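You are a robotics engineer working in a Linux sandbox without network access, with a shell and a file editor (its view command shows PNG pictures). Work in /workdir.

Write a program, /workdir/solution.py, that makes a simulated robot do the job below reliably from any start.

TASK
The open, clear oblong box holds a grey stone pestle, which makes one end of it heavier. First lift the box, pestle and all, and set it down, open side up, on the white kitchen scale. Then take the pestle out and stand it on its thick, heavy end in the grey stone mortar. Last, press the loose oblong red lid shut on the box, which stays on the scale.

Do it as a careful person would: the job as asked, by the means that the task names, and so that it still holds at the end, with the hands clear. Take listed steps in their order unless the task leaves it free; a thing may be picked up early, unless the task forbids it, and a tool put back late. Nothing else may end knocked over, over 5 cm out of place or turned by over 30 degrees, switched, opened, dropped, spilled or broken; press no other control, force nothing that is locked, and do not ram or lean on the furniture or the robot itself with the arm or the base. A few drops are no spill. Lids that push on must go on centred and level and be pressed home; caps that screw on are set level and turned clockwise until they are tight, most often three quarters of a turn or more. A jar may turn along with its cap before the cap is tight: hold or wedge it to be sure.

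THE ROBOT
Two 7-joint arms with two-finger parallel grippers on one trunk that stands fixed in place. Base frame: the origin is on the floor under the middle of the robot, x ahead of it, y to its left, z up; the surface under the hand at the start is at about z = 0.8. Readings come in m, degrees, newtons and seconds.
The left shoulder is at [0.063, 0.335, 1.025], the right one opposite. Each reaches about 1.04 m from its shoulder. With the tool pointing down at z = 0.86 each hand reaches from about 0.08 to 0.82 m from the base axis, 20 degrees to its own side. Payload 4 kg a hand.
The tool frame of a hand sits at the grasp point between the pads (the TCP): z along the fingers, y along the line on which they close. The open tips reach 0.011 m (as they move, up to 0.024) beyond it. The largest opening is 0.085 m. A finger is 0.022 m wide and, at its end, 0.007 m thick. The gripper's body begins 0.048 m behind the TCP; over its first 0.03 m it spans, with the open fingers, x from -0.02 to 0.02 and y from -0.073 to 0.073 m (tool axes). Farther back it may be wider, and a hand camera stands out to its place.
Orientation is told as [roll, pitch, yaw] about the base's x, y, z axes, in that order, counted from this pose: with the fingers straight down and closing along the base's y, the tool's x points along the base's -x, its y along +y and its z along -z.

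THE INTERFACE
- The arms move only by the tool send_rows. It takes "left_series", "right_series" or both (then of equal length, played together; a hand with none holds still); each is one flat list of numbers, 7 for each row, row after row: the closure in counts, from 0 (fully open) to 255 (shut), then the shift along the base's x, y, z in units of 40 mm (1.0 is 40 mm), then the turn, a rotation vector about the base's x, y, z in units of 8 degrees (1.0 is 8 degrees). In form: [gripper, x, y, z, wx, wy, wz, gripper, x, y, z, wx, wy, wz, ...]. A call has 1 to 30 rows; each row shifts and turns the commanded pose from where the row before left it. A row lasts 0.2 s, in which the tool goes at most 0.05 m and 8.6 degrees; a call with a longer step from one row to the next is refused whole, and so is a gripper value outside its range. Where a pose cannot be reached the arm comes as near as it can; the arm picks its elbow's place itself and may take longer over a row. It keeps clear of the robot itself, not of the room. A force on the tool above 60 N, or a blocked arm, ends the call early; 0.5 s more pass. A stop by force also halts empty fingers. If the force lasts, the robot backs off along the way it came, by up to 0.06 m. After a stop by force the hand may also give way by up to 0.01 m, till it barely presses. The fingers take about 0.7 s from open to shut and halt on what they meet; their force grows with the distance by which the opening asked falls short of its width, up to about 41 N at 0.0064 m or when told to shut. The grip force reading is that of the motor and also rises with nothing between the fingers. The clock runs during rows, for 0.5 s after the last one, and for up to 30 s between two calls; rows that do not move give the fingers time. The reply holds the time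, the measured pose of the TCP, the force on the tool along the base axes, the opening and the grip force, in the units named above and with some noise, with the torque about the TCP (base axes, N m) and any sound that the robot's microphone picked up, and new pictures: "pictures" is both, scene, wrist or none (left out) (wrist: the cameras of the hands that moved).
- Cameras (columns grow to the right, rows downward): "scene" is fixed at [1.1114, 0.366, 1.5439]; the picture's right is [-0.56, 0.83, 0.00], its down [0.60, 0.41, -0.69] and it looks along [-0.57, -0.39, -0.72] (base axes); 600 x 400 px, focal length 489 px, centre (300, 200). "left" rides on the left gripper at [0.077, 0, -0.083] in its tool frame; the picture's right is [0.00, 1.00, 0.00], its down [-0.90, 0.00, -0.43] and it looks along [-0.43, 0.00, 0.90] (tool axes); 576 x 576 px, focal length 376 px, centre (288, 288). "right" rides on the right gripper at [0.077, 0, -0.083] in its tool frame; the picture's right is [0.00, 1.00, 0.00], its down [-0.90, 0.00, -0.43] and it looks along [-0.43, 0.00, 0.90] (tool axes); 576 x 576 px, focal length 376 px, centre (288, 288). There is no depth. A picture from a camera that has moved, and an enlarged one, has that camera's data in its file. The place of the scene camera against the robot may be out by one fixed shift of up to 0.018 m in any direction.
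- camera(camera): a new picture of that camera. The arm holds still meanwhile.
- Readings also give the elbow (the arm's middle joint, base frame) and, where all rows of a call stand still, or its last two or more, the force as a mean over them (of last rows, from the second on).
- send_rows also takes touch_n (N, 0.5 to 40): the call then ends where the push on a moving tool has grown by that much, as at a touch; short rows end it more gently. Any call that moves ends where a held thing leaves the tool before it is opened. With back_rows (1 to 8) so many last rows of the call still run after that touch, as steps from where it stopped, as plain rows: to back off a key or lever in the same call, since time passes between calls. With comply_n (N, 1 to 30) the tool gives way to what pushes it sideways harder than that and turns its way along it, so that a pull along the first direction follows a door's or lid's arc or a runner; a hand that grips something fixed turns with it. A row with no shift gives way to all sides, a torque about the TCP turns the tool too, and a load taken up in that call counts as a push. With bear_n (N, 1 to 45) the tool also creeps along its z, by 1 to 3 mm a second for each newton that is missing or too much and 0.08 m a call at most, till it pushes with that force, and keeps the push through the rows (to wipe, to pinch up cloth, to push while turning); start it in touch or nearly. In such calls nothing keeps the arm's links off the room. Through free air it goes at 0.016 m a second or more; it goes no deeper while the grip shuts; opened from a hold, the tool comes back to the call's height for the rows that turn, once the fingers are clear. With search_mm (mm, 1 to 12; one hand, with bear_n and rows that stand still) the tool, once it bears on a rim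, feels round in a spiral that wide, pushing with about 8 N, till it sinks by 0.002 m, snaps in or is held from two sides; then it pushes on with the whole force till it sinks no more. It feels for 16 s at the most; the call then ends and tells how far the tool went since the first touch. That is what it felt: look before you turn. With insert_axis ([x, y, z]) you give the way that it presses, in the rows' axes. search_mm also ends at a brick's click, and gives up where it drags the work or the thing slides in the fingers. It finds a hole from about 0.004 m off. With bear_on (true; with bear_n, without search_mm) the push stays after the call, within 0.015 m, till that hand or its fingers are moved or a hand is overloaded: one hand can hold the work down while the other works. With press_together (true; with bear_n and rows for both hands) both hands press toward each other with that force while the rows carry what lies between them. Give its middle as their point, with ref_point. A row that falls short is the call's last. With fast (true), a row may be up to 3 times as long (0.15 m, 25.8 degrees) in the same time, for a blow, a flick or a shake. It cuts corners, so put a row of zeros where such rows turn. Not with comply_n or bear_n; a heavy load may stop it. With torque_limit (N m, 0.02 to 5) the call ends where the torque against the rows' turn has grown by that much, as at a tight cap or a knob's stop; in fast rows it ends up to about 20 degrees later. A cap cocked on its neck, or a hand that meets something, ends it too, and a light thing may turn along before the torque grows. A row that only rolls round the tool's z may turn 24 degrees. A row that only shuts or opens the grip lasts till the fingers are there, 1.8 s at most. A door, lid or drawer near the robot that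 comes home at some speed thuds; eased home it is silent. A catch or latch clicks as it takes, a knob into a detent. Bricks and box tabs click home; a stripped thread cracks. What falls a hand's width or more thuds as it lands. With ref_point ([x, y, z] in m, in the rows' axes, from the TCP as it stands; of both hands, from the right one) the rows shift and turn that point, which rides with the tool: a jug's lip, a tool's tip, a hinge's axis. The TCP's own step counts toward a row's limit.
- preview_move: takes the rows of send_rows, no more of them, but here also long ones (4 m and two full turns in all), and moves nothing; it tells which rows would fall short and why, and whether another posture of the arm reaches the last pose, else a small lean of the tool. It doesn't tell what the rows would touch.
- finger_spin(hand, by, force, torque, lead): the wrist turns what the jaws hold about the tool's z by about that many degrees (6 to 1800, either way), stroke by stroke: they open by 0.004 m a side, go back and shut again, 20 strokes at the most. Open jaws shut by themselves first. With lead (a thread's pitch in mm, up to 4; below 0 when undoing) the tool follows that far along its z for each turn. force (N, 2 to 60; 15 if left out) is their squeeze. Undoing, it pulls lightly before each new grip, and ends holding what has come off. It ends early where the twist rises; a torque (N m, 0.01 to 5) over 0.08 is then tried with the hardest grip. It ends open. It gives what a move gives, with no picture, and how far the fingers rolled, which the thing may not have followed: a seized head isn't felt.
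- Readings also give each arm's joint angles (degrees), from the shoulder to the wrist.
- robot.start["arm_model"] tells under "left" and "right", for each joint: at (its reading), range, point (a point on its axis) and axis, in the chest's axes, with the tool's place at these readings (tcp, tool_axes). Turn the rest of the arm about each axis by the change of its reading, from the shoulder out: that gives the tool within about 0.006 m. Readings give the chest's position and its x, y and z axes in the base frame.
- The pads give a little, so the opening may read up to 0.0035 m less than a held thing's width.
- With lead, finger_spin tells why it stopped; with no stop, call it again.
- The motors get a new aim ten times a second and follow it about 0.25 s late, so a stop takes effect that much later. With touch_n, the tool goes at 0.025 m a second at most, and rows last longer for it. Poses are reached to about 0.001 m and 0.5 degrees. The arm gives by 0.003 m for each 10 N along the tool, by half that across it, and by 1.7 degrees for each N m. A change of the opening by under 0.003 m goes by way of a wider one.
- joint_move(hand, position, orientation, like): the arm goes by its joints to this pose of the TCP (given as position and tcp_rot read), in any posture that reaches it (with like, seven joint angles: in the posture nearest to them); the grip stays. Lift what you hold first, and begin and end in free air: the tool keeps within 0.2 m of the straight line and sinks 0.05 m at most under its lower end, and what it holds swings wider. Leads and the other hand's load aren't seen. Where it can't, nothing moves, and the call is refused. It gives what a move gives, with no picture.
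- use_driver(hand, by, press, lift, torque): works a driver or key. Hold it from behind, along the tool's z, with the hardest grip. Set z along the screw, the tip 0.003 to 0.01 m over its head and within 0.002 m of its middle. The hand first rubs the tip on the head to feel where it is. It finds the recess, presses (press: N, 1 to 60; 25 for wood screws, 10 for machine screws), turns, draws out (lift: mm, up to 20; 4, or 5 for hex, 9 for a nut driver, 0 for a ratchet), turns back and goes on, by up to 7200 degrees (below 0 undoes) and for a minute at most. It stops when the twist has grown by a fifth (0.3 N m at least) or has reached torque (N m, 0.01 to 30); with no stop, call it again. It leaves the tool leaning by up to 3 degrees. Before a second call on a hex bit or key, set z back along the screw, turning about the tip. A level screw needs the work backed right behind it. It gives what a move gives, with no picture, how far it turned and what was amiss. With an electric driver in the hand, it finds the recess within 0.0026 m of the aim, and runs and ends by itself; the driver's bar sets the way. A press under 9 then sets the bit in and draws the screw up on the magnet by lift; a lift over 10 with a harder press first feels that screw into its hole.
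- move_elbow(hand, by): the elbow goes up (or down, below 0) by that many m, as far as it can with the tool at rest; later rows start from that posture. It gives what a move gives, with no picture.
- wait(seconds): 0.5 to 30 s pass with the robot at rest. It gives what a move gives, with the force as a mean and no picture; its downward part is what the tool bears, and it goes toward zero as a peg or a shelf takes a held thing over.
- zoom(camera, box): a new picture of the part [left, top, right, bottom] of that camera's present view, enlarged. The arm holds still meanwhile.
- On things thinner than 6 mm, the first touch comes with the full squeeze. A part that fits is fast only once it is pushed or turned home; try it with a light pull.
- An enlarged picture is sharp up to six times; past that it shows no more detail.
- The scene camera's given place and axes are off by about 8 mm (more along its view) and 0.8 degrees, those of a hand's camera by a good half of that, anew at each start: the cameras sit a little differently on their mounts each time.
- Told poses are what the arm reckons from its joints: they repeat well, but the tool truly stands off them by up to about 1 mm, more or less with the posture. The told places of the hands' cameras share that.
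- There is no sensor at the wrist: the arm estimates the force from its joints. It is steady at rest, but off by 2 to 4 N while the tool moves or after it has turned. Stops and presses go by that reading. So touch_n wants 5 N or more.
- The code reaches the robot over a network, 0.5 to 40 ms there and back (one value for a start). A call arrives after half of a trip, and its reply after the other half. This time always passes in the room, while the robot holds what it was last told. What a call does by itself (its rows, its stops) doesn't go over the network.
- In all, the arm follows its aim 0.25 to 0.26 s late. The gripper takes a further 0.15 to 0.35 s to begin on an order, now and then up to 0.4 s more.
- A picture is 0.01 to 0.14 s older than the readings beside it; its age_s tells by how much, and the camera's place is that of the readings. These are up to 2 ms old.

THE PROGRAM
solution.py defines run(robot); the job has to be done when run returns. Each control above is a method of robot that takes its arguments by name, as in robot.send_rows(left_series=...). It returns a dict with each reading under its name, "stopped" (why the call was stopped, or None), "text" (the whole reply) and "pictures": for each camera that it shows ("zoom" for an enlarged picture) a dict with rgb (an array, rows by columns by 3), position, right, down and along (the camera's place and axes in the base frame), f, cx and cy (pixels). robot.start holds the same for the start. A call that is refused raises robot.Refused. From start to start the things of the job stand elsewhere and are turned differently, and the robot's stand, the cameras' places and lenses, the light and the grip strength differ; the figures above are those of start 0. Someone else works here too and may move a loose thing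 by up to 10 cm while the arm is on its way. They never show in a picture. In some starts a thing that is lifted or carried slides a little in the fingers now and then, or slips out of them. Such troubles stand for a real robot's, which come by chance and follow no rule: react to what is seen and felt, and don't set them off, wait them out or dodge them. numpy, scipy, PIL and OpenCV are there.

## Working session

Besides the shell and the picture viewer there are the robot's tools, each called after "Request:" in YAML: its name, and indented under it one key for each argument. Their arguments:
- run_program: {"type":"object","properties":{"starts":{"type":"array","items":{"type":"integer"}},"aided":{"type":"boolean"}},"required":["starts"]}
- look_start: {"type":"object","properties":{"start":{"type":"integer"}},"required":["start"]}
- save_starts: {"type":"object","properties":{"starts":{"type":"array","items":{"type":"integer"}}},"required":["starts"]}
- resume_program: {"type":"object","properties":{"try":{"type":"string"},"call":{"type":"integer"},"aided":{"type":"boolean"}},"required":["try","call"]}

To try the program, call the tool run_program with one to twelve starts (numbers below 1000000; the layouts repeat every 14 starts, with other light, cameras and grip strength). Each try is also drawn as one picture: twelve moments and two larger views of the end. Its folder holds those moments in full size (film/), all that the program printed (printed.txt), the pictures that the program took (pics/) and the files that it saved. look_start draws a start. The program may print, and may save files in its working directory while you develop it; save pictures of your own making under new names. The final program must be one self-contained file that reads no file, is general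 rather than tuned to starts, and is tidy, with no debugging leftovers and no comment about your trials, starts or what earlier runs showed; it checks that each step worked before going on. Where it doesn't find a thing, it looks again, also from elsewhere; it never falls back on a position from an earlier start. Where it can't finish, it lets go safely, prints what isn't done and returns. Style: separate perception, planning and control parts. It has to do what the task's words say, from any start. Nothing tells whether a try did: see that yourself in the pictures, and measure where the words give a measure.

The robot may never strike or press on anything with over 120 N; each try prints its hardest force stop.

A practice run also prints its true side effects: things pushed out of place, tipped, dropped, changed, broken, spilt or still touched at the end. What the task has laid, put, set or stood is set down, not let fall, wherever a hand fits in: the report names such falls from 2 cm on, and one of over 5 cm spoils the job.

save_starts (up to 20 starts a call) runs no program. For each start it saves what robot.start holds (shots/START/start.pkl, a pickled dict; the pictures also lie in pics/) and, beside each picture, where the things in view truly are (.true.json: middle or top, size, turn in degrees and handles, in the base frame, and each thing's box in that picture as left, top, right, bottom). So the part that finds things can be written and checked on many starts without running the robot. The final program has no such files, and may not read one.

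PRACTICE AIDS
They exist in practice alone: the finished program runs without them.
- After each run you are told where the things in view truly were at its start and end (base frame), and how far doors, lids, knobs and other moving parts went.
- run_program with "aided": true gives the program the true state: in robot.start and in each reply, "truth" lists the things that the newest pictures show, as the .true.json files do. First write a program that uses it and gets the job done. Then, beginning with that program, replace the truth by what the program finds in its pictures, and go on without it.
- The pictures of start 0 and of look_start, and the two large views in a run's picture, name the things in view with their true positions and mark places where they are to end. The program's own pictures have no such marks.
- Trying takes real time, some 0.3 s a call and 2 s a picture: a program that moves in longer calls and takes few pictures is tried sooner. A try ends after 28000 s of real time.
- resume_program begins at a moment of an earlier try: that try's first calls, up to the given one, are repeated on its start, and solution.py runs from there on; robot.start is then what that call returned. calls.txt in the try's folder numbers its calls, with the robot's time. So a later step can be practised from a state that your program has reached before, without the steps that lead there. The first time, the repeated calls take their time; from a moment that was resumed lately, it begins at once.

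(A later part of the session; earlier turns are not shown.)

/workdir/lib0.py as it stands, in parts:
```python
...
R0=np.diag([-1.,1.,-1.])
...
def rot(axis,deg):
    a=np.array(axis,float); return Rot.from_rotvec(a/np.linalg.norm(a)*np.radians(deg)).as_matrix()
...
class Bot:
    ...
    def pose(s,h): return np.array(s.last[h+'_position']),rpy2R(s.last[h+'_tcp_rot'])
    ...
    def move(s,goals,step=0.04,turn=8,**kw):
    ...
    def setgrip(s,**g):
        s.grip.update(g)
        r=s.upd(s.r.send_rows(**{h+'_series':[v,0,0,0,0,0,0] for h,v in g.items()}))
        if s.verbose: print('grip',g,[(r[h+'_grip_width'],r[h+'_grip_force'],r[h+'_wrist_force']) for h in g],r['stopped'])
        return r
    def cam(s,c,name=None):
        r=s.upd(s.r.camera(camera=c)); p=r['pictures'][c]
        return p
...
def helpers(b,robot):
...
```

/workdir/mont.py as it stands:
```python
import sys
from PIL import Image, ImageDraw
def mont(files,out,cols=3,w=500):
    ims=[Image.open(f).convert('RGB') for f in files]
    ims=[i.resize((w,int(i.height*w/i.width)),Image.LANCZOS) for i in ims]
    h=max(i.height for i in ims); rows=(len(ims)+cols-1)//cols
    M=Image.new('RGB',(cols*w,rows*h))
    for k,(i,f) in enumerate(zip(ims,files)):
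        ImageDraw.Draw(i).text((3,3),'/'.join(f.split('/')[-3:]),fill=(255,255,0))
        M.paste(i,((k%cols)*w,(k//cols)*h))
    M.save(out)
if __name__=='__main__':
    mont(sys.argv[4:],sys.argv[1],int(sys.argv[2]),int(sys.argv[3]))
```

Request:
run_program:
  starts: [0]
  aided: true

```text
start 0: the program ran to its end; ended at 52 s after 24 calls; force stops 0; side effects: food box/cap is still touched; picture: runs/019_start0/film.png
truly, at the start (base frame, m): food box middle [0.647, 0.225, 0.83], turned -139.0 degrees; kitchen scale pan top [0.522, 0.016, 0.818], turned -135.0 degrees; pestle middle [0.646, 0.224, 0.843], turned -130.0 degrees; mortar top [0.965, -0.069, 0.824], turned 120.0 degrees; tongs middle [0.347, -0.114, 0.815], turned -43.0 degrees; kitchen scale middle [0.509, 0.028, 0.809], turned -135.0 degrees; kitchen scale tare button middle [0.409, 0.05, 0.819], slid to -0.0 (shut 0.0, open 0.002); soup spoon middle [0.534, -0.194, 0.809], turned -131.0 degrees; bean tub lid middle [0.711, -0.166, 0.897], turned -135.0 degrees; leaf shred middle [0.724, 0.39, 0.801]; leaf shred middle [0.73, 0.381, 0.801]; bean tub middle [0.711, -0.166, 0.85], turned -135.0 degrees; steel mixing bowl middle [0.622, -0.339, 0.845], turned -135.0 degrees; lid middle [0.757, 0.092, 0.818], turned -135.0 degrees; glass paste bowl middle [0.888, 0.293, 0.832], turned -135.0 degrees; starch tub lid middle [0.827, -0.261, 0.897], turned -135.0 degrees
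truly, at the end (base frame, m): food box middle [0.647, 0.225, 0.83], turned -139.0 degrees; kitchen scale pan top [0.522, 0.016, 0.818], turned -135.0 degrees; pestle middle [0.646, 0.224, 0.843], turned -130.0 degrees; mortar top [0.965, -0.069, 0.824], turned 120.0 degrees; lid middle [0.758, 0.096, 0.857], turned -134.0 degrees; glass paste bowl middle [0.888, 0.293, 0.832], turned -135.0 degrees; kitchen scale middle [0.509, 0.028, 0.809], turned -135.0 degrees; bean tub middle [0.711, -0.166, 0.85], turned -135.0 degrees; bean tub lid middle [0.711, -0.166, 0.897], turned -135.0 degrees; leaf shred middle [0.73, 0.381, 0.801]; leaf shred middle [0.724, 0.39, 0.801]; mortar middle [0.965, -0.069, 0.845], turned 120.0 degrees; kitchen scale tare button middle [0.409, 0.05, 0.819], slid to -0.0 (shut 0.0, open 0.002); soup spoon middle [0.534, -0.194, 0.809], turned -131.0 degrees; starch tub middle [0.827, -0.261, 0.85], turned -135.0 degrees; starch tub lid middle [0.827, -0.261, 0.897], turned -135.0 degrees
truly, parts that move: kitchen scale tare button slides from 0 (shut) to 2 (open) mm: -0 at the start, -0 to -0 on the way, -0 at the end; top island drawer unit drawer slides from 0 (shut) to 475 (open) mm: 0 at the start, 0 to 0 on the way, 0 at the end
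], [0.912, 0.272, 0.813]], 'top_z': 0.818}, {'name': 'bean tub lid', 'centre': [0.711, -0.166, 0.897], 'size': [0.101, 0.101, 0.012], 'yaw': -135.0, 'tilt': 0, 'foot_top_z': [0.891, 0.903]}, {'name': 'bean paste lump', 'centre': [0.907, 0.311, 0.811], 'corners': [[0.924, 0.306, 0.811], [0.905, 0.326, 0.814], [0.893, 0.322, 0.811], [0.914, 0.296, 0.807]], 'top_z': 0.818}, {'name': 'bean tub', 'centre': [0.711, -0.166, 0.85], 'size': [0.092, 0.09, 0.1], 'yaw': -135.0, 'tilt': 0, 'foot_top_z': [0.8, 0.9]}, {'name': 'kitchen scale', 'centre': [0.509, 0.028, 0.809], 'size': [0.17, 0.22, 0.018], 'yaw': -135.0, 'tilt': 0, 'foot_top_z': [0.8, 0.818]}, {'name': 'leaf shred', 'centre': [0.73, 0.381, 0.801], 'corners': [[0.741, 0.387, 0.801], [0.74, 0.393, 0.801], [0.714, 0.374, 0.801], [0.717, 0.373, 0.801]], 'top_z': 0.801}, {'name': 'leaf shred', 'centre': [0.724, 0.39, 0.801], 'corners': [[0.731, 0.39, 0.801], [0.732, 0.396, 0.801], [0.713, 0.385, 0.801], [0.713, 0.385, 0.801]], 'top_z': 0.801}, {'name': 'kitchen scale tare button', 'centre': [0.409, 0.05, 0.819], 'handles': [[0.409, 0.05, 0.821]], 'moves': 'slides', 'axis': [0.0, 0.0, -1.0], 'now': -0.0, 'shut_open': [0.0, 0.002]}, {'name': 'mortar', 'centre': [0.965, -0.069, 0.845], 'size': [0.13, 0.127, 0.09], 'yaw': 120.0, 'tilt': 0, 'foot_top_z': [0.8, 0.89]}, {'name': 'top island drawer unit drawer', 'centre': [0.903, 0.318, 0.684], 'handles': [[0.727, 0.494, 0.699]], 'moves': 'slides', 'axis': [-0.71, 0.71, 0.0], 'now': 0.0, 'shut_open': [0.0, 0.475]}], 'pictures': {}}
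move left [0.8304 0.1783 0.828 ] err [-0.1  0.   0.4] 0.5 F [2.1, 2.7, 1.0] M [-0.56, 0.39, 0.12] w 0.0
move right [0.6742 0.0152 0.8293] err [ 0.4 -0.2 -0.1] 0.1 F [-0.9, 2.2, 1.0] M [-0.22, 0.19, 0.3] w 0.0
move left [0.8217 0.1688 0.8281] err [ 0.4 -0.3  0.5] 0.4 F [0.9, 3.0, 0.9] M [-0.77, 0.26, 0.07] w 0.0
move right [0.6826 0.0247 0.8294] err [-0.4  0.1  0. ] 0.3 F [-0.9, 0.8, 1.4] M [0.01, 0.28, 0.35] w 0.0
pressed [ 5.6 -4.9 -9.4] -134.0 0 gap 191.3 [8.8, 10.1, 0.7] [-8.4, -7.2, 3.2] 25.7 None
lifted [  5.3  -4.8 -10. ] -134.0 1 gap 191.3 [8.4, 8.4, -0.4] [-8.3, -8.5, 2.4] 27.1 None
shake [  4.6  -4.3 -10.1] -133.0 1 gap 191.4 [11.7, 9.9, 0.4] [-8.7, -6.9, 0.2] 33.4 None
shake [  5.3  -4.8 -10.3] -134.0 1 gap 191.5 [10.3, 8.9, -0.3] [-8.8, -5.2, 1.2] 39.6 None
shake [ 5.3 -4.  -9.8] -133.0 2 gap 191.5 [10.0, 9.2, 0.5] [-8.0, -6.8, 1.9] 46.0 None
shake [  5.1  -4.  -10.4] -134.0 3 gap 191.6 [8.9, 9.9, 0.6] [-8.4, -7.5, 2.9] 52.2 None
```

```bash
cd /workdir; cut -c1-330 runs/019_start0/printed.txt | head -14; python3 mont.py tmp/a.png 3 500 $(ls runs/019_start0/pics/*.png | tail -3)
```

```text
[ 0.35355339 -0.35355339 -0.8660254 ]
jmove [-0.  -0.  -0.2] 0.2 [17.8, 42.5, 34.2, 61.4, -27.5, 73.2, -94.3] None dt 4.0 F [1.3, 2.0, 1.8] M [-0.64, 0.44, 0.08] w 0.0
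jmove [-0.2  0.3 -0.4] 0.4 [6.6, 56.7, 9.8, 40.7, -31.4, 63.1, -38.4] None dt 3.6 F [0.2, 2.8, 0.9] M [-0.64, 0.11, 0.28] w 0.0
[  6.  56.   9.  41. -31.  62. -38.]
jmove [-0.2  0.9  0.2] 0.3 [21.9, 36.9, -26.3, 59.0, -35.5, 21.1, 92.9] None dt 4.3 F [1.9, 2.6, 0.7] M [-0.3, 0.38, 0.77] w 0.0
jmove [ 0.7 -0.   0. ] 0.2 [26.6, 50.8, -29.0, 40.2, -87.2, -37.2, 50.6] None dt 3.7 F [2.1, 3.3, 0.9] M [-0.16, 0.54, 0.4] w 0.0
jmove [0.1 0.1 0.5] 0.2 [30.2, 65.4, -37.8, 20.8, -130.8, -96.7, 4.0] None dt 3.7 F [1.6, 1.8, 1.0] M [-0.12, 0.67, 0.29] w 0.0
[  31.   65.  -33.   21. -135.  -96.    5.]
{'stopped': None, 'text': 'every row is in reach', 'every row is in reach': '', 'truth': [{'name': 'food box', 'centre': [0.647, 0.225, 0.83], 'size': [0.162, 0.09, 0.061], 'yaw': -139.0, 'tilt': 0, 'foot_top_z': [0.8, 0.861]}, {'name': 'kitchen scale pan', 'top': [0.522, 0.016, 0.818], 'size': [0.146, 0.14], 'yaw': -135.0}, {'n
move left [0.8304 0.1783 0.828 ] err [-0.1  0.   0.4] 0.5 F [2.1, 2.7, 1.0] M [-0.56, 0.39, 0.12] w 0.0
move right [0.6742 0.0152 0.8293] err [ 0.4 -0.2 -0.1] 0.1 F [-0.9, 2.2, 1.0] M [-0.22, 0.19, 0.3] w 0.0
move left [0.8217 0.1688 0.8281] err [ 0.4 -0.3  0.5] 0.4 F [0.9, 3.0, 0.9] M [-0.77, 0.26, 0.07] w 0.0
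move right [0.6826 0.0247 0.8294] err [-0.4  0.1  0. ] 0.3 F [-0.9, 0.8, 1.4] M [0.01, 0.28, 0.35] w 0.0
pressed [ 5.6 -4.9 -9.4] -134.0 0 gap 191.3 [8.8, 10.1, 0.7] [-8.4, -7.2, 3.2] 25.7 None
```

View /workdir/tmp/a.png

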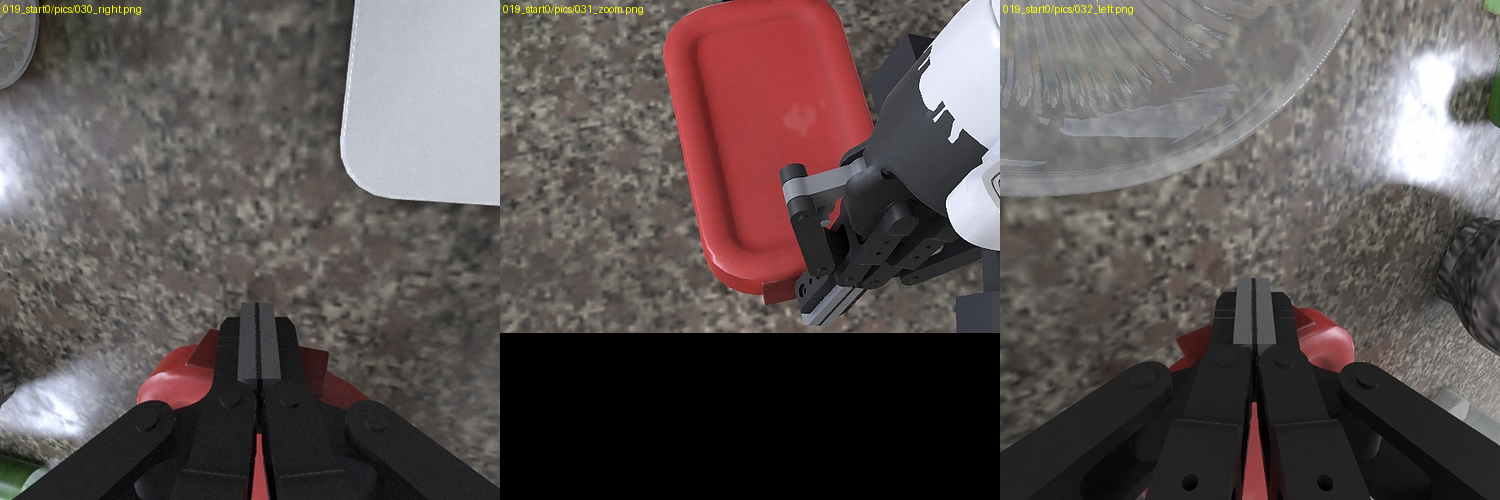

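```bash
cd /workdir; cat > body.py <<'EOF'
def run(robot):
    b=Bot(robot); zs,tr=helpers(b,robot); b.verbose=False
    b.grip['left']=255
    def st(tag,show=True):
        b.cam('left'); L=b.truth['lid']; B=b.truth['food box']
        if show: print(tag,'z',b.last['left_position'][2],'Fz',b.last['left_wrist_force'][2],'w',b.last['left_grip_width'],'lid',L['centre'],L['yaw'],L['tilt'],'box',B['centre'],B['yaw'],B['tilt'])
        return np.array(L['centre']),L['yaw'],np.array(B['centre']),B['yaw']
    def pick():
        l,ly,c,yaw=st('',show=False)
        R=rot(Z,ly)@R0; n=rot(Z,ly)@[0,1,0]; g=l*[1,1,0]-0.042*n; z=l[2]+0.0283
        b.setgrip(left=185); b.move({'left':(g+0.94*Z,R)}); b.move({'left':(g+z*Z,R)},step=0.005); b.setgrip(left=255)
        r=b.move({'left':(g+0.94*Z,R)},step=0.004)
        return b.last['left_grip_width']>0.005
    for i,(ex,ey,eyaw) in enumerate([(0,0,0),(3,3,0),(-3,-3,0),(3,-3,1.5),(-3,3,-1.5)]):
        l,ly,c,yaw=st('start %s'%((ex,ey,eyaw),))
        p,Rt=b.pose('left')
        Rl=rot(Z,ly); o=l-0.0085*Z
        relp=Rl.T@(p-o); relR=Rl.T@Rt
        Rb=rot(Z,yaw+eyaw); ob=np.array([c[0],c[1],0.8787])+Rb@[ex/1000,ey/1000,0]
        def go(x,y,z,pitch,roll,step=0.004):
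            R=Rb@rot([0,1,0],pitch)@rot([1,0,0],-roll); q=ob+Rb@np.array([x,y,z])/1000
            b.move({'left':(q+R@relp,R@relR)},step=step,turn=2)
        cx=cy=1.2
        go(6,0,28,4.5,0); go(6,0,12.5,4.5,0); go(-4-cx+0.5,0,12.5,4.5,0,0.002); st('  xpush')
        go(-3.5,0,12.5,4.5,0); go(-4,0,5,0,0)
        go(-4,6,5,0,0); go(-4,6,1.5,0,5); go(-4,-4-cy,1.5,0,5,0.002); st('  ypush')
        go(-4,-4,1.5,0,5); go(-4,-4,-3,0,0); go(-4,-4,-8,0,0); st('  down')
        b.setgrip(left=185); p,R=b.pose('left'); b.move({'left':(p+0.03*Z,R)},step=0.02); st('  released')
        if not pick(): break
EOF
cat lib0.py kin.py body.py > solution.py
```

```text
(no output)
```

Request:
resume_program:
  try: "014_start53"
  call: 35
  aided: true

```text
start 53: the program ran to its end; ended at 89 s after 24 calls; force stops 0; side effects: none; picture: runs/020_start53/film.png
truly, at the start (base frame, m): food box middle [0.398, 0.616, 0.83], turned -94.0 degrees; kitchen scale pan top [0.458, 0.38, 0.818], turned -90.0 degrees; pestle middle [0.399, 0.615, 0.843], turned -85.0 degrees; tongs middle [0.426, 0.165, 0.815], turned 2.0 degrees; kitchen scale tare button middle [0.354, 0.325, 0.819], slid to -0.0 (shut 0.0, open 0.002); kitchen scale middle [0.44, 0.38, 0.809], turned -90.0 degrees; lid middle [0.57, 0.6, 0.818], turned -90.0 degrees; soup spoon middle [0.615, 0.24, 0.809], turned -86.0 degrees; leaf shred middle [0.347, 0.785, 0.801]
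truly, at the end (base frame, m): food box middle [0.484, 0.379, 0.848], turned -97.0 degrees; pestle middle [0.834, 0.596, 0.899], turned 13.0 degrees; lid middle [0.411, 0.39, 0.858], turned -98.0 degrees; kitchen scale tare button middle [0.354, 0.325, 0.819], slid to -0.0 (shut 0.0, open 0.002); kitchen scale middle [0.44, 0.38, 0.809], turned -90.0 degrees; tongs middle [0.426, 0.165, 0.815], turned 2.0 degrees; soup spoon middle [0.615, 0.24, 0.809], turned -86.0 degrees; bean tub lid middle [0.72, 0.385, 0.897], turned -90.0 degrees; bean tub middle [0.72, 0.385, 0.85], turned -90.0 degrees
truly, parts that move: kitchen scale tare button slides from 0 (shut) to 2 (open) mm: -0 at the start, -0 to -0 on the way, -0 at the end
start (0, 0, 0) z 0.9498 Fz 1.2 w 0.0119 lid [0.464, 0.38, 0.921] -90.0 0 box [0.464, 0.379, 0.848] -89.0 0
  xpush z 0.9286 Fz -0.5 w 0.0119 lid [0.464, 0.383, 0.9] -89.0 4 box [0.464, 0.383, 0.848] -89.0 0
  ypush z 0.9196 Fz 1.3 w 0.0 lid [0.453, 0.377, 0.888] -87.0 11 box [0.463, 0.386, 0.848] -92.0 0
  down z 0.9083 Fz 0.1 w 0.0 lid [0.45, 0.376, 0.89] -82.0 22 box [0.472, 0.381, 0.848] -96.0 0
  released z 0.9375 Fz 1.2 w 0.0227 lid [0.411, 0.39, 0.858] -98.0 43 box [0.484, 0.379, 0.848] -97.0 0
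```

```bash
cd /workdir && ls && cat lib0.py && cat kin.py
```

```text
body.py
kin.py
lib0.py
mont.py
pics
runs
shots
solution.py
st11.py
start0
tmp
import numpy as np, pickle, time
from scipy.spatial.transform import Rotation as Rot
R0=np.diag([-1.,1.,-1.])
def rpy2R(rpy): return Rot.from_euler('xyz',rpy,degrees=True).as_matrix()@R0
def R2rpy(R): return Rot.from_matrix(R@R0.T).as_euler('xyz',degrees=True)
def rot(axis,deg):
    a=np.array(axis,float); return Rot.from_rotvec(a/np.linalg.norm(a)*np.radians(deg)).as_matrix()
def unit(v): v=np.array(v,float); return v/np.linalg.norm(v)
Z=np.array([0,0,1.])
class Bot:
    verbose=True
    def __init__(s,robot):
        s.r=robot; s.last=dict(robot.start); s.grip={'left':0,'right':0}; s.n=0
        s.truth={}
        s.upd(robot.start)
    def upd(s,r):
        s.last.update(r)
        for t in r.get('truth',[]) or []:
            if isinstance(t,dict): s.truth[t['name']]=t
        return r
    def pose(s,h): return np.array(s.last[h+'_position']),rpy2R(s.last[h+'_tcp_rot'])
    def rows(s,p,R,p1,R1,g,n):
        d=(np.array(p1)-p)/n/0.04; w=np.degrees(Rot.from_matrix(R1@R.T).as_rotvec())/n/8
        return [float(x) for x in ([g]+list(d)+list(w))*n]
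    def move(s,goals,step=0.04,turn=8,**kw):
        while True:
            n=1
            for h,(p1,R1) in goals.items():
                p,R=s.pose(h)
                n=max(n,int(np.ceil(np.linalg.norm(np.array(p1)-p)/step)),int(np.ceil(np.degrees(Rot.from_matrix(R1@R.T).magnitude())/turn)))
            a={h+'_series':s.rows(*s.pose(h),p1,R1,s.grip[h],n)[:210] for h,(p1,R1) in goals.items()}
            r=s.upd(s.r.send_rows(**a,**kw))
            if r['stopped'] and s.verbose: print('stopped',r['stopped'][11:70])
            if n<=30 or r['stopped']: break
        for h,(p1,R1) in goals.items():
            p,R=s.pose(h)
            if s.verbose: print('move',h,np.round(p,4),'err',np.round((p-p1)*1000,1),round(np.degrees(Rot.from_matrix(R1@R.T).magnitude()),1),'F',r[h+'_wrist_force'],'M',r[h+'_moment'],'w',r[h+'_grip_width'])
        return r
    def setgrip(s,**g):
        s.grip.update(g)
        r=s.upd(s.r.send_rows(**{h+'_series':[v,0,0,0,0,0,0] for h,v in g.items()}))
        if s.verbose: print('grip',g,[(r[h+'_grip_width'],r[h+'_grip_force'],r[h+'_wrist_force']) for h in g],r['stopped'])
        return r
    def cam(s,c,name=None):
        r=s.upd(s.r.camera(camera=c)); p=r['pictures'][c]
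        return p
    def zoom(s,c,box):
        r=s.upd(s.r.zoom(camera=c,box=[int(x) for x in box])); return r['pictures']['zoom']
def proj(pic,P):
    d=np.asarray(P,float)-pic['position']; z=d@pic['along']
    return np.stack([pic['cx']+pic['f']*(d@pic['right'])/z,pic['cy']+pic['f']*(d@pic['down'])/z],-1)
CAM_P=np.array([0.077,0,-0.083]); CAM_A=unit([-0.431,0,0.902])
def look_pose(target,dist,yaw,elev=90):
    """tool pose so that camera looks at target from dist; yaw heading of the view; elev 90 = straight down"""
    pitch=np.degrees(np.arctan2(0.431,0.902))-(90-elev)
    R=rot(Z,yaw)@rot([0,1,0],pitch)@R0
    cam=np.array(target)-dist*(R@CAM_A)
    return cam-R@CAM_P,R
def jmove(b,h,p,R,like=None):
    kw={} if like is None else {'like':[float(x) for x in like]}
    t=b.last['time']
    r=b.upd(b.r.joint_move(hand=h,position=[float(x) for x in p],orientation=[float(x) for x in R2rpy(R)],**kw))
    p1,R1=b.pose(h)
    print('jmove',np.round((p1-p)*1000,1),round(np.degrees(Rot.from_matrix(R1@R.T).magnitude()),1),r[h+'_joint angles'],r['stopped'],'dt',round(r['time']-t,1),'F',r[h+'_wrist_force'],'M',r[h+'_moment'],'w',r[h+'_grip_width'])
    return r
def helpers(b,robot):
    def zs(P,s=75):
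        sc=robot.start['pictures'].get('scene') or b.cam('scene')
        u,v=proj(sc,P); u=np.clip(u,s,600-s); v=np.clip(v,s/1.5+1,399-s/1.5); b.zoom('scene',[u-s,v-s/1.5,u+s,v+s/1.5])
    def tr(*ns):
        for n in ns:
            t=b.truth.get(n)
            if t: print('   T',n,t.get('centre'),t.get('yaw'),t.get('tilt'),t.get('foot_top_z'),t.get('size'),t.get('handles',''))
    return zs,tr
def follow(b,h,poses,**kw):
    """poses: list of (p,R), each within a row's limit of the former"""
    while poses:
        p,R=b.pose(h); rows=[]
        for p1,R1 in poses[:30]:
            rows+=b.rows(p,R,p1,R1,b.grip[h],1); p,R=p1,R1
        poses=poses[30:]
        t=b.last['time']
        r=b.upd(b.r.send_rows(**{h+'_series':rows},**kw))
        p1,R1=b.pose(h)
        print('follow',len(rows)//7,np.round((p1-p)*1000,1),round(np.degrees(Rot.from_matrix(R1@R.T).magnitude()),1),r[h+'_joint angles'],r['stopped'],'dt',round(r['time']-t,1),'F',r[h+'_wrist_force'],'M',r[h+'_moment'],'w',r[h+'_grip_width'])
    return r
def joint_path(k,q0,q1,p0,p1):
    n=10
    while True:
        ps=[k.fk(q0+(q1-q0)*s)[:2] for s in np.linspace(0,1,n+1)]
        if max(np.degrees(Rot.from_matrix(b[1]@a[1].T).magnitude()) for a,b in zip(ps,ps[1:]))<7.5 and max(np.linalg.norm(a[0]-b[0]) for a,b in zip(ps,ps[1:]))<0.04: return ps[1:]
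        n+=2
import numpy as np
from scipy.spatial.transform import Rotation as Rot
class Kin:
    def __init__(s,start,hand):
        m=start['arm_model'][hand]
        C=np.array(start['chest axes']).T; o=np.array(start['chest position'])
        s.q0=np.radians(m['at']); s.lim=np.radians(m['range'])
        s.pt=np.array(m['point'])@C.T+o; s.ax=np.array(m['axis'])@C.T; s.ax/=np.linalg.norm(s.ax,axis=1)[:,None]
        s.tcp=C@np.array(m['tcp'])+o; s.R=C@np.array(m['tool_axes']).T
        s.K=[np.array([[0,-a[2],a[1]],[a[2],0,-a[0]],[-a[1],a[0],0]]) for a in s.ax]
        s.K2=[k@k for k in s.K]
    def fk(s,q):
        R=np.eye(3); t=np.zeros(3); P=np.zeros((7,3)); A=np.zeros((7,3))
        for i in range(7):
            P[i]=R@s.pt[i]+t; A[i]=R@s.ax[i]
            d=q[i]-s.q0[i]; Ri=np.eye(3)+np.sin(d)*s.K[i]+(1-np.cos(d))*s.K2[i]
            t=t+R@(s.pt[i]-Ri@s.pt[i]); R=R@Ri
        return R@s.tcp+t,R@s.R,P,A
    def ik(s,p,R,q,it=60,margin=np.radians(4)):
        q=np.array(q,float)
        for k in range(it):
            p0,R0,P,A=s.fk(q)
            e=np.r_[p-p0,0.3*Rot.from_matrix(R@R0.T).as_rotvec()]
            if np.linalg.norm(e)<3e-4: break
            J=np.vstack([np.cross(A,p0-P).T,0.3*A.T])
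            dq=J.T@np.linalg.solve(J@J.T+1e-4*np.eye(6),e)
            dq*=min(1,0.3/np.abs(dq).max())
            q=np.clip(q+dq,s.lim[:,0]+margin,s.lim[:,1]-margin)
        return q,np.linalg.norm(e)
```

```bash
cd /workdir && cat body.py; ls runs; ls shots/0 shots/0/pics; cat shots/0/pics/*scene*.true.json | head -c 6000
```

```text
def run(robot):
    b=Bot(robot); zs,tr=helpers(b,robot); b.verbose=False
    b.grip['left']=255
    def st(tag,show=True):
        b.cam('left'); L=b.truth['lid']; B=b.truth['food box']
        if show: print(tag,'z',b.last['left_position'][2],'Fz',b.last['left_wrist_force'][2],'w',b.last['left_grip_width'],'lid',L['centre'],L['yaw'],L['tilt'],'box',B['centre'],B['yaw'],B['tilt'])
        return np.array(L['centre']),L['yaw'],np.array(B['centre']),B['yaw']
    def pick():
        l,ly,c,yaw=st('',show=False)
        R=rot(Z,ly)@R0; n=rot(Z,ly)@[0,1,0]; g=l*[1,1,0]-0.042*n; z=l[2]+0.0283
        b.setgrip(left=185); b.move({'left':(g+0.94*Z,R)}); b.move({'left':(g+z*Z,R)},step=0.005); b.setgrip(left=255)
        r=b.move({'left':(g+0.94*Z,R)},step=0.004)
        return b.last['left_grip_width']>0.005
    for i,(ex,ey,eyaw) in enumerate([(0,0,0),(3,3,0),(-3,-3,0),(3,-3,1.5),(-3,3,-1.5)]):
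        l,ly,c,yaw=st('start %s'%((ex,ey,eyaw),))
        p,Rt=b.pose('left')
        Rl=rot(Z,ly); o=l-0.0085*Z
        relp=Rl.T@(p-o); relR=Rl.T@Rt
        Rb=rot(Z,yaw+eyaw); ob=np.array([c[0],c[1],0.8787])+Rb@[ex/1000,ey/1000,0]
        def go(x,y,z,pitch,roll,step=0.004):
            R=Rb@rot([0,1,0],pitch)@rot([1,0,0],-roll); q=ob+Rb@np.array([x,y,z])/1000
            b.move({'left':(q+R@relp,R@relR)},step=step,turn=2)
        cx=cy=1.2
        go(6,0,28,4.5,0); go(6,0,12.5,4.5,0); go(-4-cx+0.5,0,12.5,4.5,0,0.002); st('  xpush')
        go(-3.5,0,12.5,4.5,0); go(-4,0,5,0,0)
        go(-4,6,5,0,0); go(-4,6,1.5,0,5); go(-4,-4-cy,1.5,0,5,0.002); st('  ypush')
        go(-4,-4,1.5,0,5); go(-4,-4,-3,0,0); go(-4,-4,-8,0,0); st('  down')
        b.setgrip(left=185); p,R=b.pose('left'); b.move({'left':(p+0.03*Z,R)},step=0.02); st('  released')
        if not pick(): break
002_start0
003_start11
004_start11
005_start11
006_start11
007_start11
008_start11
009_start11
010_start11
011_start11
012_start11
012_start25
012_start39
013_start11
013_start53
013_start67
014_start53
015_start53
016_start53
017_start53
018_start0
019_start0
020_start53
shots/0:
pics
start.pkl

shots/0/pics:
000_left.json
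000_left.png
000_left.true.json
000_right.json
000_right.png
000_right.true.json
000_scene.json
000_scene.png
000_scene.true.json
{"time_s": 0.0, "things": [{"name": "food box", "centre": [0.647, 0.225, 0.83], "size": [0.162, 0.09, 0.061], "yaw": -139.0, "tilt": 0, "foot_top_z": [0.8, 0.861], "box": [356, 234, 423, 325]}, {"name": "kitchen scale pan", "top": [0.522, 0.016, 0.818], "size": [0.146, 0.14], "yaw": -135.0}, {"name": "pestle", "centre": [0.646, 0.224, 0.843], "size": [0.151, 0.039, 0.039], "yaw": -130.0, "tilt": 18, "foot_top_z": [0.801, 0.886], "handles": [[0.664, 0.245, 0.83]], "box": [365, 235, 406, 319]}, {"name": "mortar", "top": [0.965, -0.069, 0.824], "size": [0.056, 0.056], "yaw": 120.0}, {"name": "tongs", "centre": [0.347, -0.114, 0.815], "size": [0.269, 0.045, 0.03], "yaw": -43.0, "tilt": 0, "foot_top_z": [0.8, 0.83], "handles": [[0.313, -0.103, 0.815]], "box": [262, 113, 372, 149]}, {"name": "kitchen scale", "centre": [0.509, 0.028, 0.809], "size": [0.17, 0.22, 0.018], "yaw": -135.0, "tilt": 0, "foot_top_z": [0.8, 0.818], "box": [275, 162, 391, 234]}, {"name": "kitchen scale tare button", "centre": [0.409, 0.05, 0.819], "handles": [[0.409, 0.05, 0.821]], "moves": "slides", "axis": [0.0, 0.0, -1.0], "now": -0.0, "shut_open": [0.0, 0.002], "box": [359, 168, 367, 174]}, {"name": "soup spoon", "centre": [0.534, -0.194, 0.809], "size": [0.177, 0.045, 0.018], "yaw": -131.0, "tilt": 0, "foot_top_z": [0.8, 0.818], "handles": [[0.55, -0.176, 0.809]], "box": [227, 139, 252, 195]}, {"name": "bean tub lid", "centre": [0.711, -0.166, 0.897], "size": [0.101, 0.101, 0.012], "yaw": -135.0, "tilt": 0, "foot_top_z": [0.891, 0.903], "box": [165, 170, 219, 212]}, {"name": "leaf shred", "centre": [0.724, 0.39, 0.801], "corners": [[0.731, 0.39, 0.801], [0.732, 0.396, 0.801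], [0.713, 0.385, 0.801], [0.713, 0.385, 0.801]], "top_z": 0.801, "box": [451, 364, 457, 378]}, {"name": "leaf shred", "centre": [0.73, 0.381, 0.801], "corners": [[0.741, 0.387, 0.801], [0.74, 0.393, 0.801], [0.714, 0.374, 0.801], [0.717, 0.373, 0.801]], "top_z": 0.801, "box": [444, 361, 452, 381]}, {"name": "bean tub", "centre": [0.711, -0.166, 0.85], "size": [0.092, 0.09, 0.1], "yaw": -135.0, "tilt": 0, "foot_top_z": [0.8, 0.9], "box": [173, 198, 221, 239]}, {"name": "steel mixing bowl", "centre": [0.622, -0.339, 0.845], "size": [0.2, 0.197, 0.09], "yaw": -135.0, "tilt": 0, "foot_top_z": [0.8, 0.89], "box": [113, 109, 207, 181]}, {"name": "lid", "centre": [0.757, 0.092, 0.818], "size": [0.17, 0.098, 0.017], "yaw": -135.0, "tilt": 0, "foot_top_z": [0.81, 0.827], "box": [259, 252, 325, 344]}, {"name": "glass paste bowl", "centre": [0.888, 0.293, 0.832], "size": [0.169, 0.169, 0.064], "yaw": -135.0, "tilt": 0, "foot_top_z": [0.8, 0.864], "box": [297, 354, 412, 400]}, {"name": "starch tub lid", "centre": [0.827, -0.261, 0.897], "size": [0.101, 0.101, 0.012], "yaw": -135.0, "tilt": 0, "foot_top_z": [0.891, 0.903], "box": [82, 187, 140, 231]}]}
```

View /workdir/start0/pics/000_scene.png

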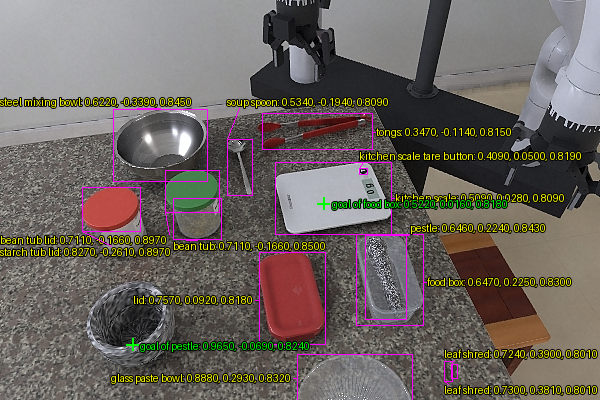

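```bash
cd /workdir && python3 mont.py tmp/m.png 4 480 $(for i in 0 1 2 3 4 5 6 7 8 9 10 11 12 13 14 15; do echo shots/$i/pics/000_scene.png; done) && python3 - <<'E'
import pickle,json,numpy as np
for i in range(14):
    s=pickle.load(open(f'shots/{i}/start.pkl','rb'))
    T={}
    for c in ['scene','left','right']:
        for t in json.load(open(f'shots/{i}/pics/000_{c}.true.json'))['things']: T[t['name']]=t
    def g(n):
        t=T.get(n); 
        return None if not t else (t.get('centre') or t.get('top'))[:2]+[t.get('yaw')]
    print(i,'L',s['left_position'],'R',s['right_position'],'box',g('food box'),'lid',g('lid'),'pan',g('kitchen scale pan'),'mort',g('mortar'),'bean',g('bean tub'),'st',g('starch tub lid'),'gl',g('glass paste bowl'),'pest',g('pestle'))
E
```

```text
0 L [0.516, 0.3877, 1.0448] R [0.4509, -0.0894, 1.0557] box [0.647, 0.225, -139.0] lid [0.757, 0.092, -135.0] pan [0.522, 0.016, -135.0] mort [0.965, -0.069, 120.0] bean [0.711, -0.166, -135.0] st [0.827, -0.261, -135.0] gl [0.888, 0.293, -135.0] pest [0.646, 0.224, -130.0]
1 L [0.4835, 0.2485, 1.0769] R [0.5181, -0.1618, 1.0388] box [0.682, 0.19, -139.0] lid [0.792, 0.057, -135.0] pan [0.557, -0.02, -135.0] mort [0.891, -0.119, -55.0] bean [0.746, -0.202, -135.0] st [0.863, -0.297, -135.0] gl None pest [0.682, 0.188, -130.0]
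2 L [0.4046, 0.2176, 1.0935] R [0.4391, -0.1362, 1.0475] box [0.647, 0.225, -139.0] lid None pan [0.522, 0.016, -135.0] mort None bean [0.711, -0.166, -135.0] st [0.827, -0.261, -135.0] gl None pest [0.646, 0.224, -130.0]
3 L [0.4432, 0.3148, 1.0914] R [0.3725, -0.0485, 1.1023] box [0.682, 0.261, -139.0] lid None pan [0.557, 0.051, -135.0] mort [0.978, -0.125, 61.0] bean None st None gl None pest [0.682, 0.259, -130.0]
4 L [0.4744, 0.2646, 1.0434] R [0.4412, -0.129, 1.1103] box [0.717, 0.155, -139.0] lid None pan [0.593, -0.055, -135.0] mort [0.994, -0.109, 133.0] bean [0.781, -0.237, -135.0] st None gl None pest [0.717, 0.153, -130.0]
5 L [0.4305, 0.3321, 1.1333] R [0.4482, -0.102, 1.0922] box [0.647, 0.225, -139.0] lid None pan [0.522, 0.016, -135.0] mort None bean [0.711, -0.166, -135.0] st None gl None pest [0.646, 0.224, -130.0]
6 L [0.4601, 0.2897, 1.0901] R [0.4397, -0.1331, 1.0513] box [0.682, 0.19, -139.0] lid None pan [0.557, -0.02, -135.0] mort None bean [0.746, -0.202, -135.0] st None gl None pest [0.682, 0.188, -130.0]
7 L [0.4272, 0.336, 1.1172] R [0.455, -0.0638, 1.0941] box [0.717, 0.225, -139.0] lid None pan [0.593, 0.016, -135.0] mort [0.977, 0.024, 166.0] bean [0.781, -0.166, -135.0] st None gl None pest [0.717, 0.224, -130.0]
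8 L [0.3901, 0.2439, 1.1291] R [0.4538, -0.0747, 1.0423] box [0.682, 0.26, -139.0] lid None pan [0.557, 0.051, -135.0] mort [0.993, -0.139, 175.0] bean [0.746, -0.131, -135.0] st None gl None pest [0.682, 0.259, -130.0]
9 L [0.4038, 0.2198, 1.1245] R [0.4433, -0.1228, 1.0884] box [0.682, 0.19, -139.0] lid None pan [0.557, -0.02, -135.0] mort [0.915, -0.048, -45.0] bean [0.746, -0.202, -135.0] st None gl None pest [0.682, 0.188, -130.0]
10 L [0.4659, 0.2787, 1.0438] R [0.4525, -0.0814, 1.0949] box [0.647, 0.225, -139.0] lid [0.757, 0.092, -135.0] pan [0.522, 0.016, -135.0] mort None bean [0.711, -0.166, -135.0] st None gl None pest [0.646, 0.224, -130.0]
11 L [0.3997, 0.4337, 1.1397] R [0.3762, 0.012, 1.1086] box [0.398, 0.616, -94.0] lid [0.57, 0.6, -90.0] pan [0.458, 0.38, -90.0] mort None bean [0.72, 0.385, -90.0] st None gl None pest [0.399, 0.615, -85.0]
12 L [0.4328, 0.3288, 1.0929] R [0.4476, -0.1054, 1.0489] box [0.647, 0.225, -139.0] lid [0.757, 0.092, -135.0] pan [0.522, 0.016, -135.0] mort None bean [0.711, -0.166, -135.0] st [0.827, -0.261, -135.0] gl None pest [0.646, 0.224, -130.0]
13 L [0.2073, 0.7815, 1.0421] R [0.3718, 0.0557, 1.1371] box [0.348, 0.666, -94.0] lid [0.52, 0.65, -90.0] pan [0.408, 0.43, -90.0] mort None bean None st None gl [0.471, 0.885, -90.0] pest [0.349, 0.665, -85.0]
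```

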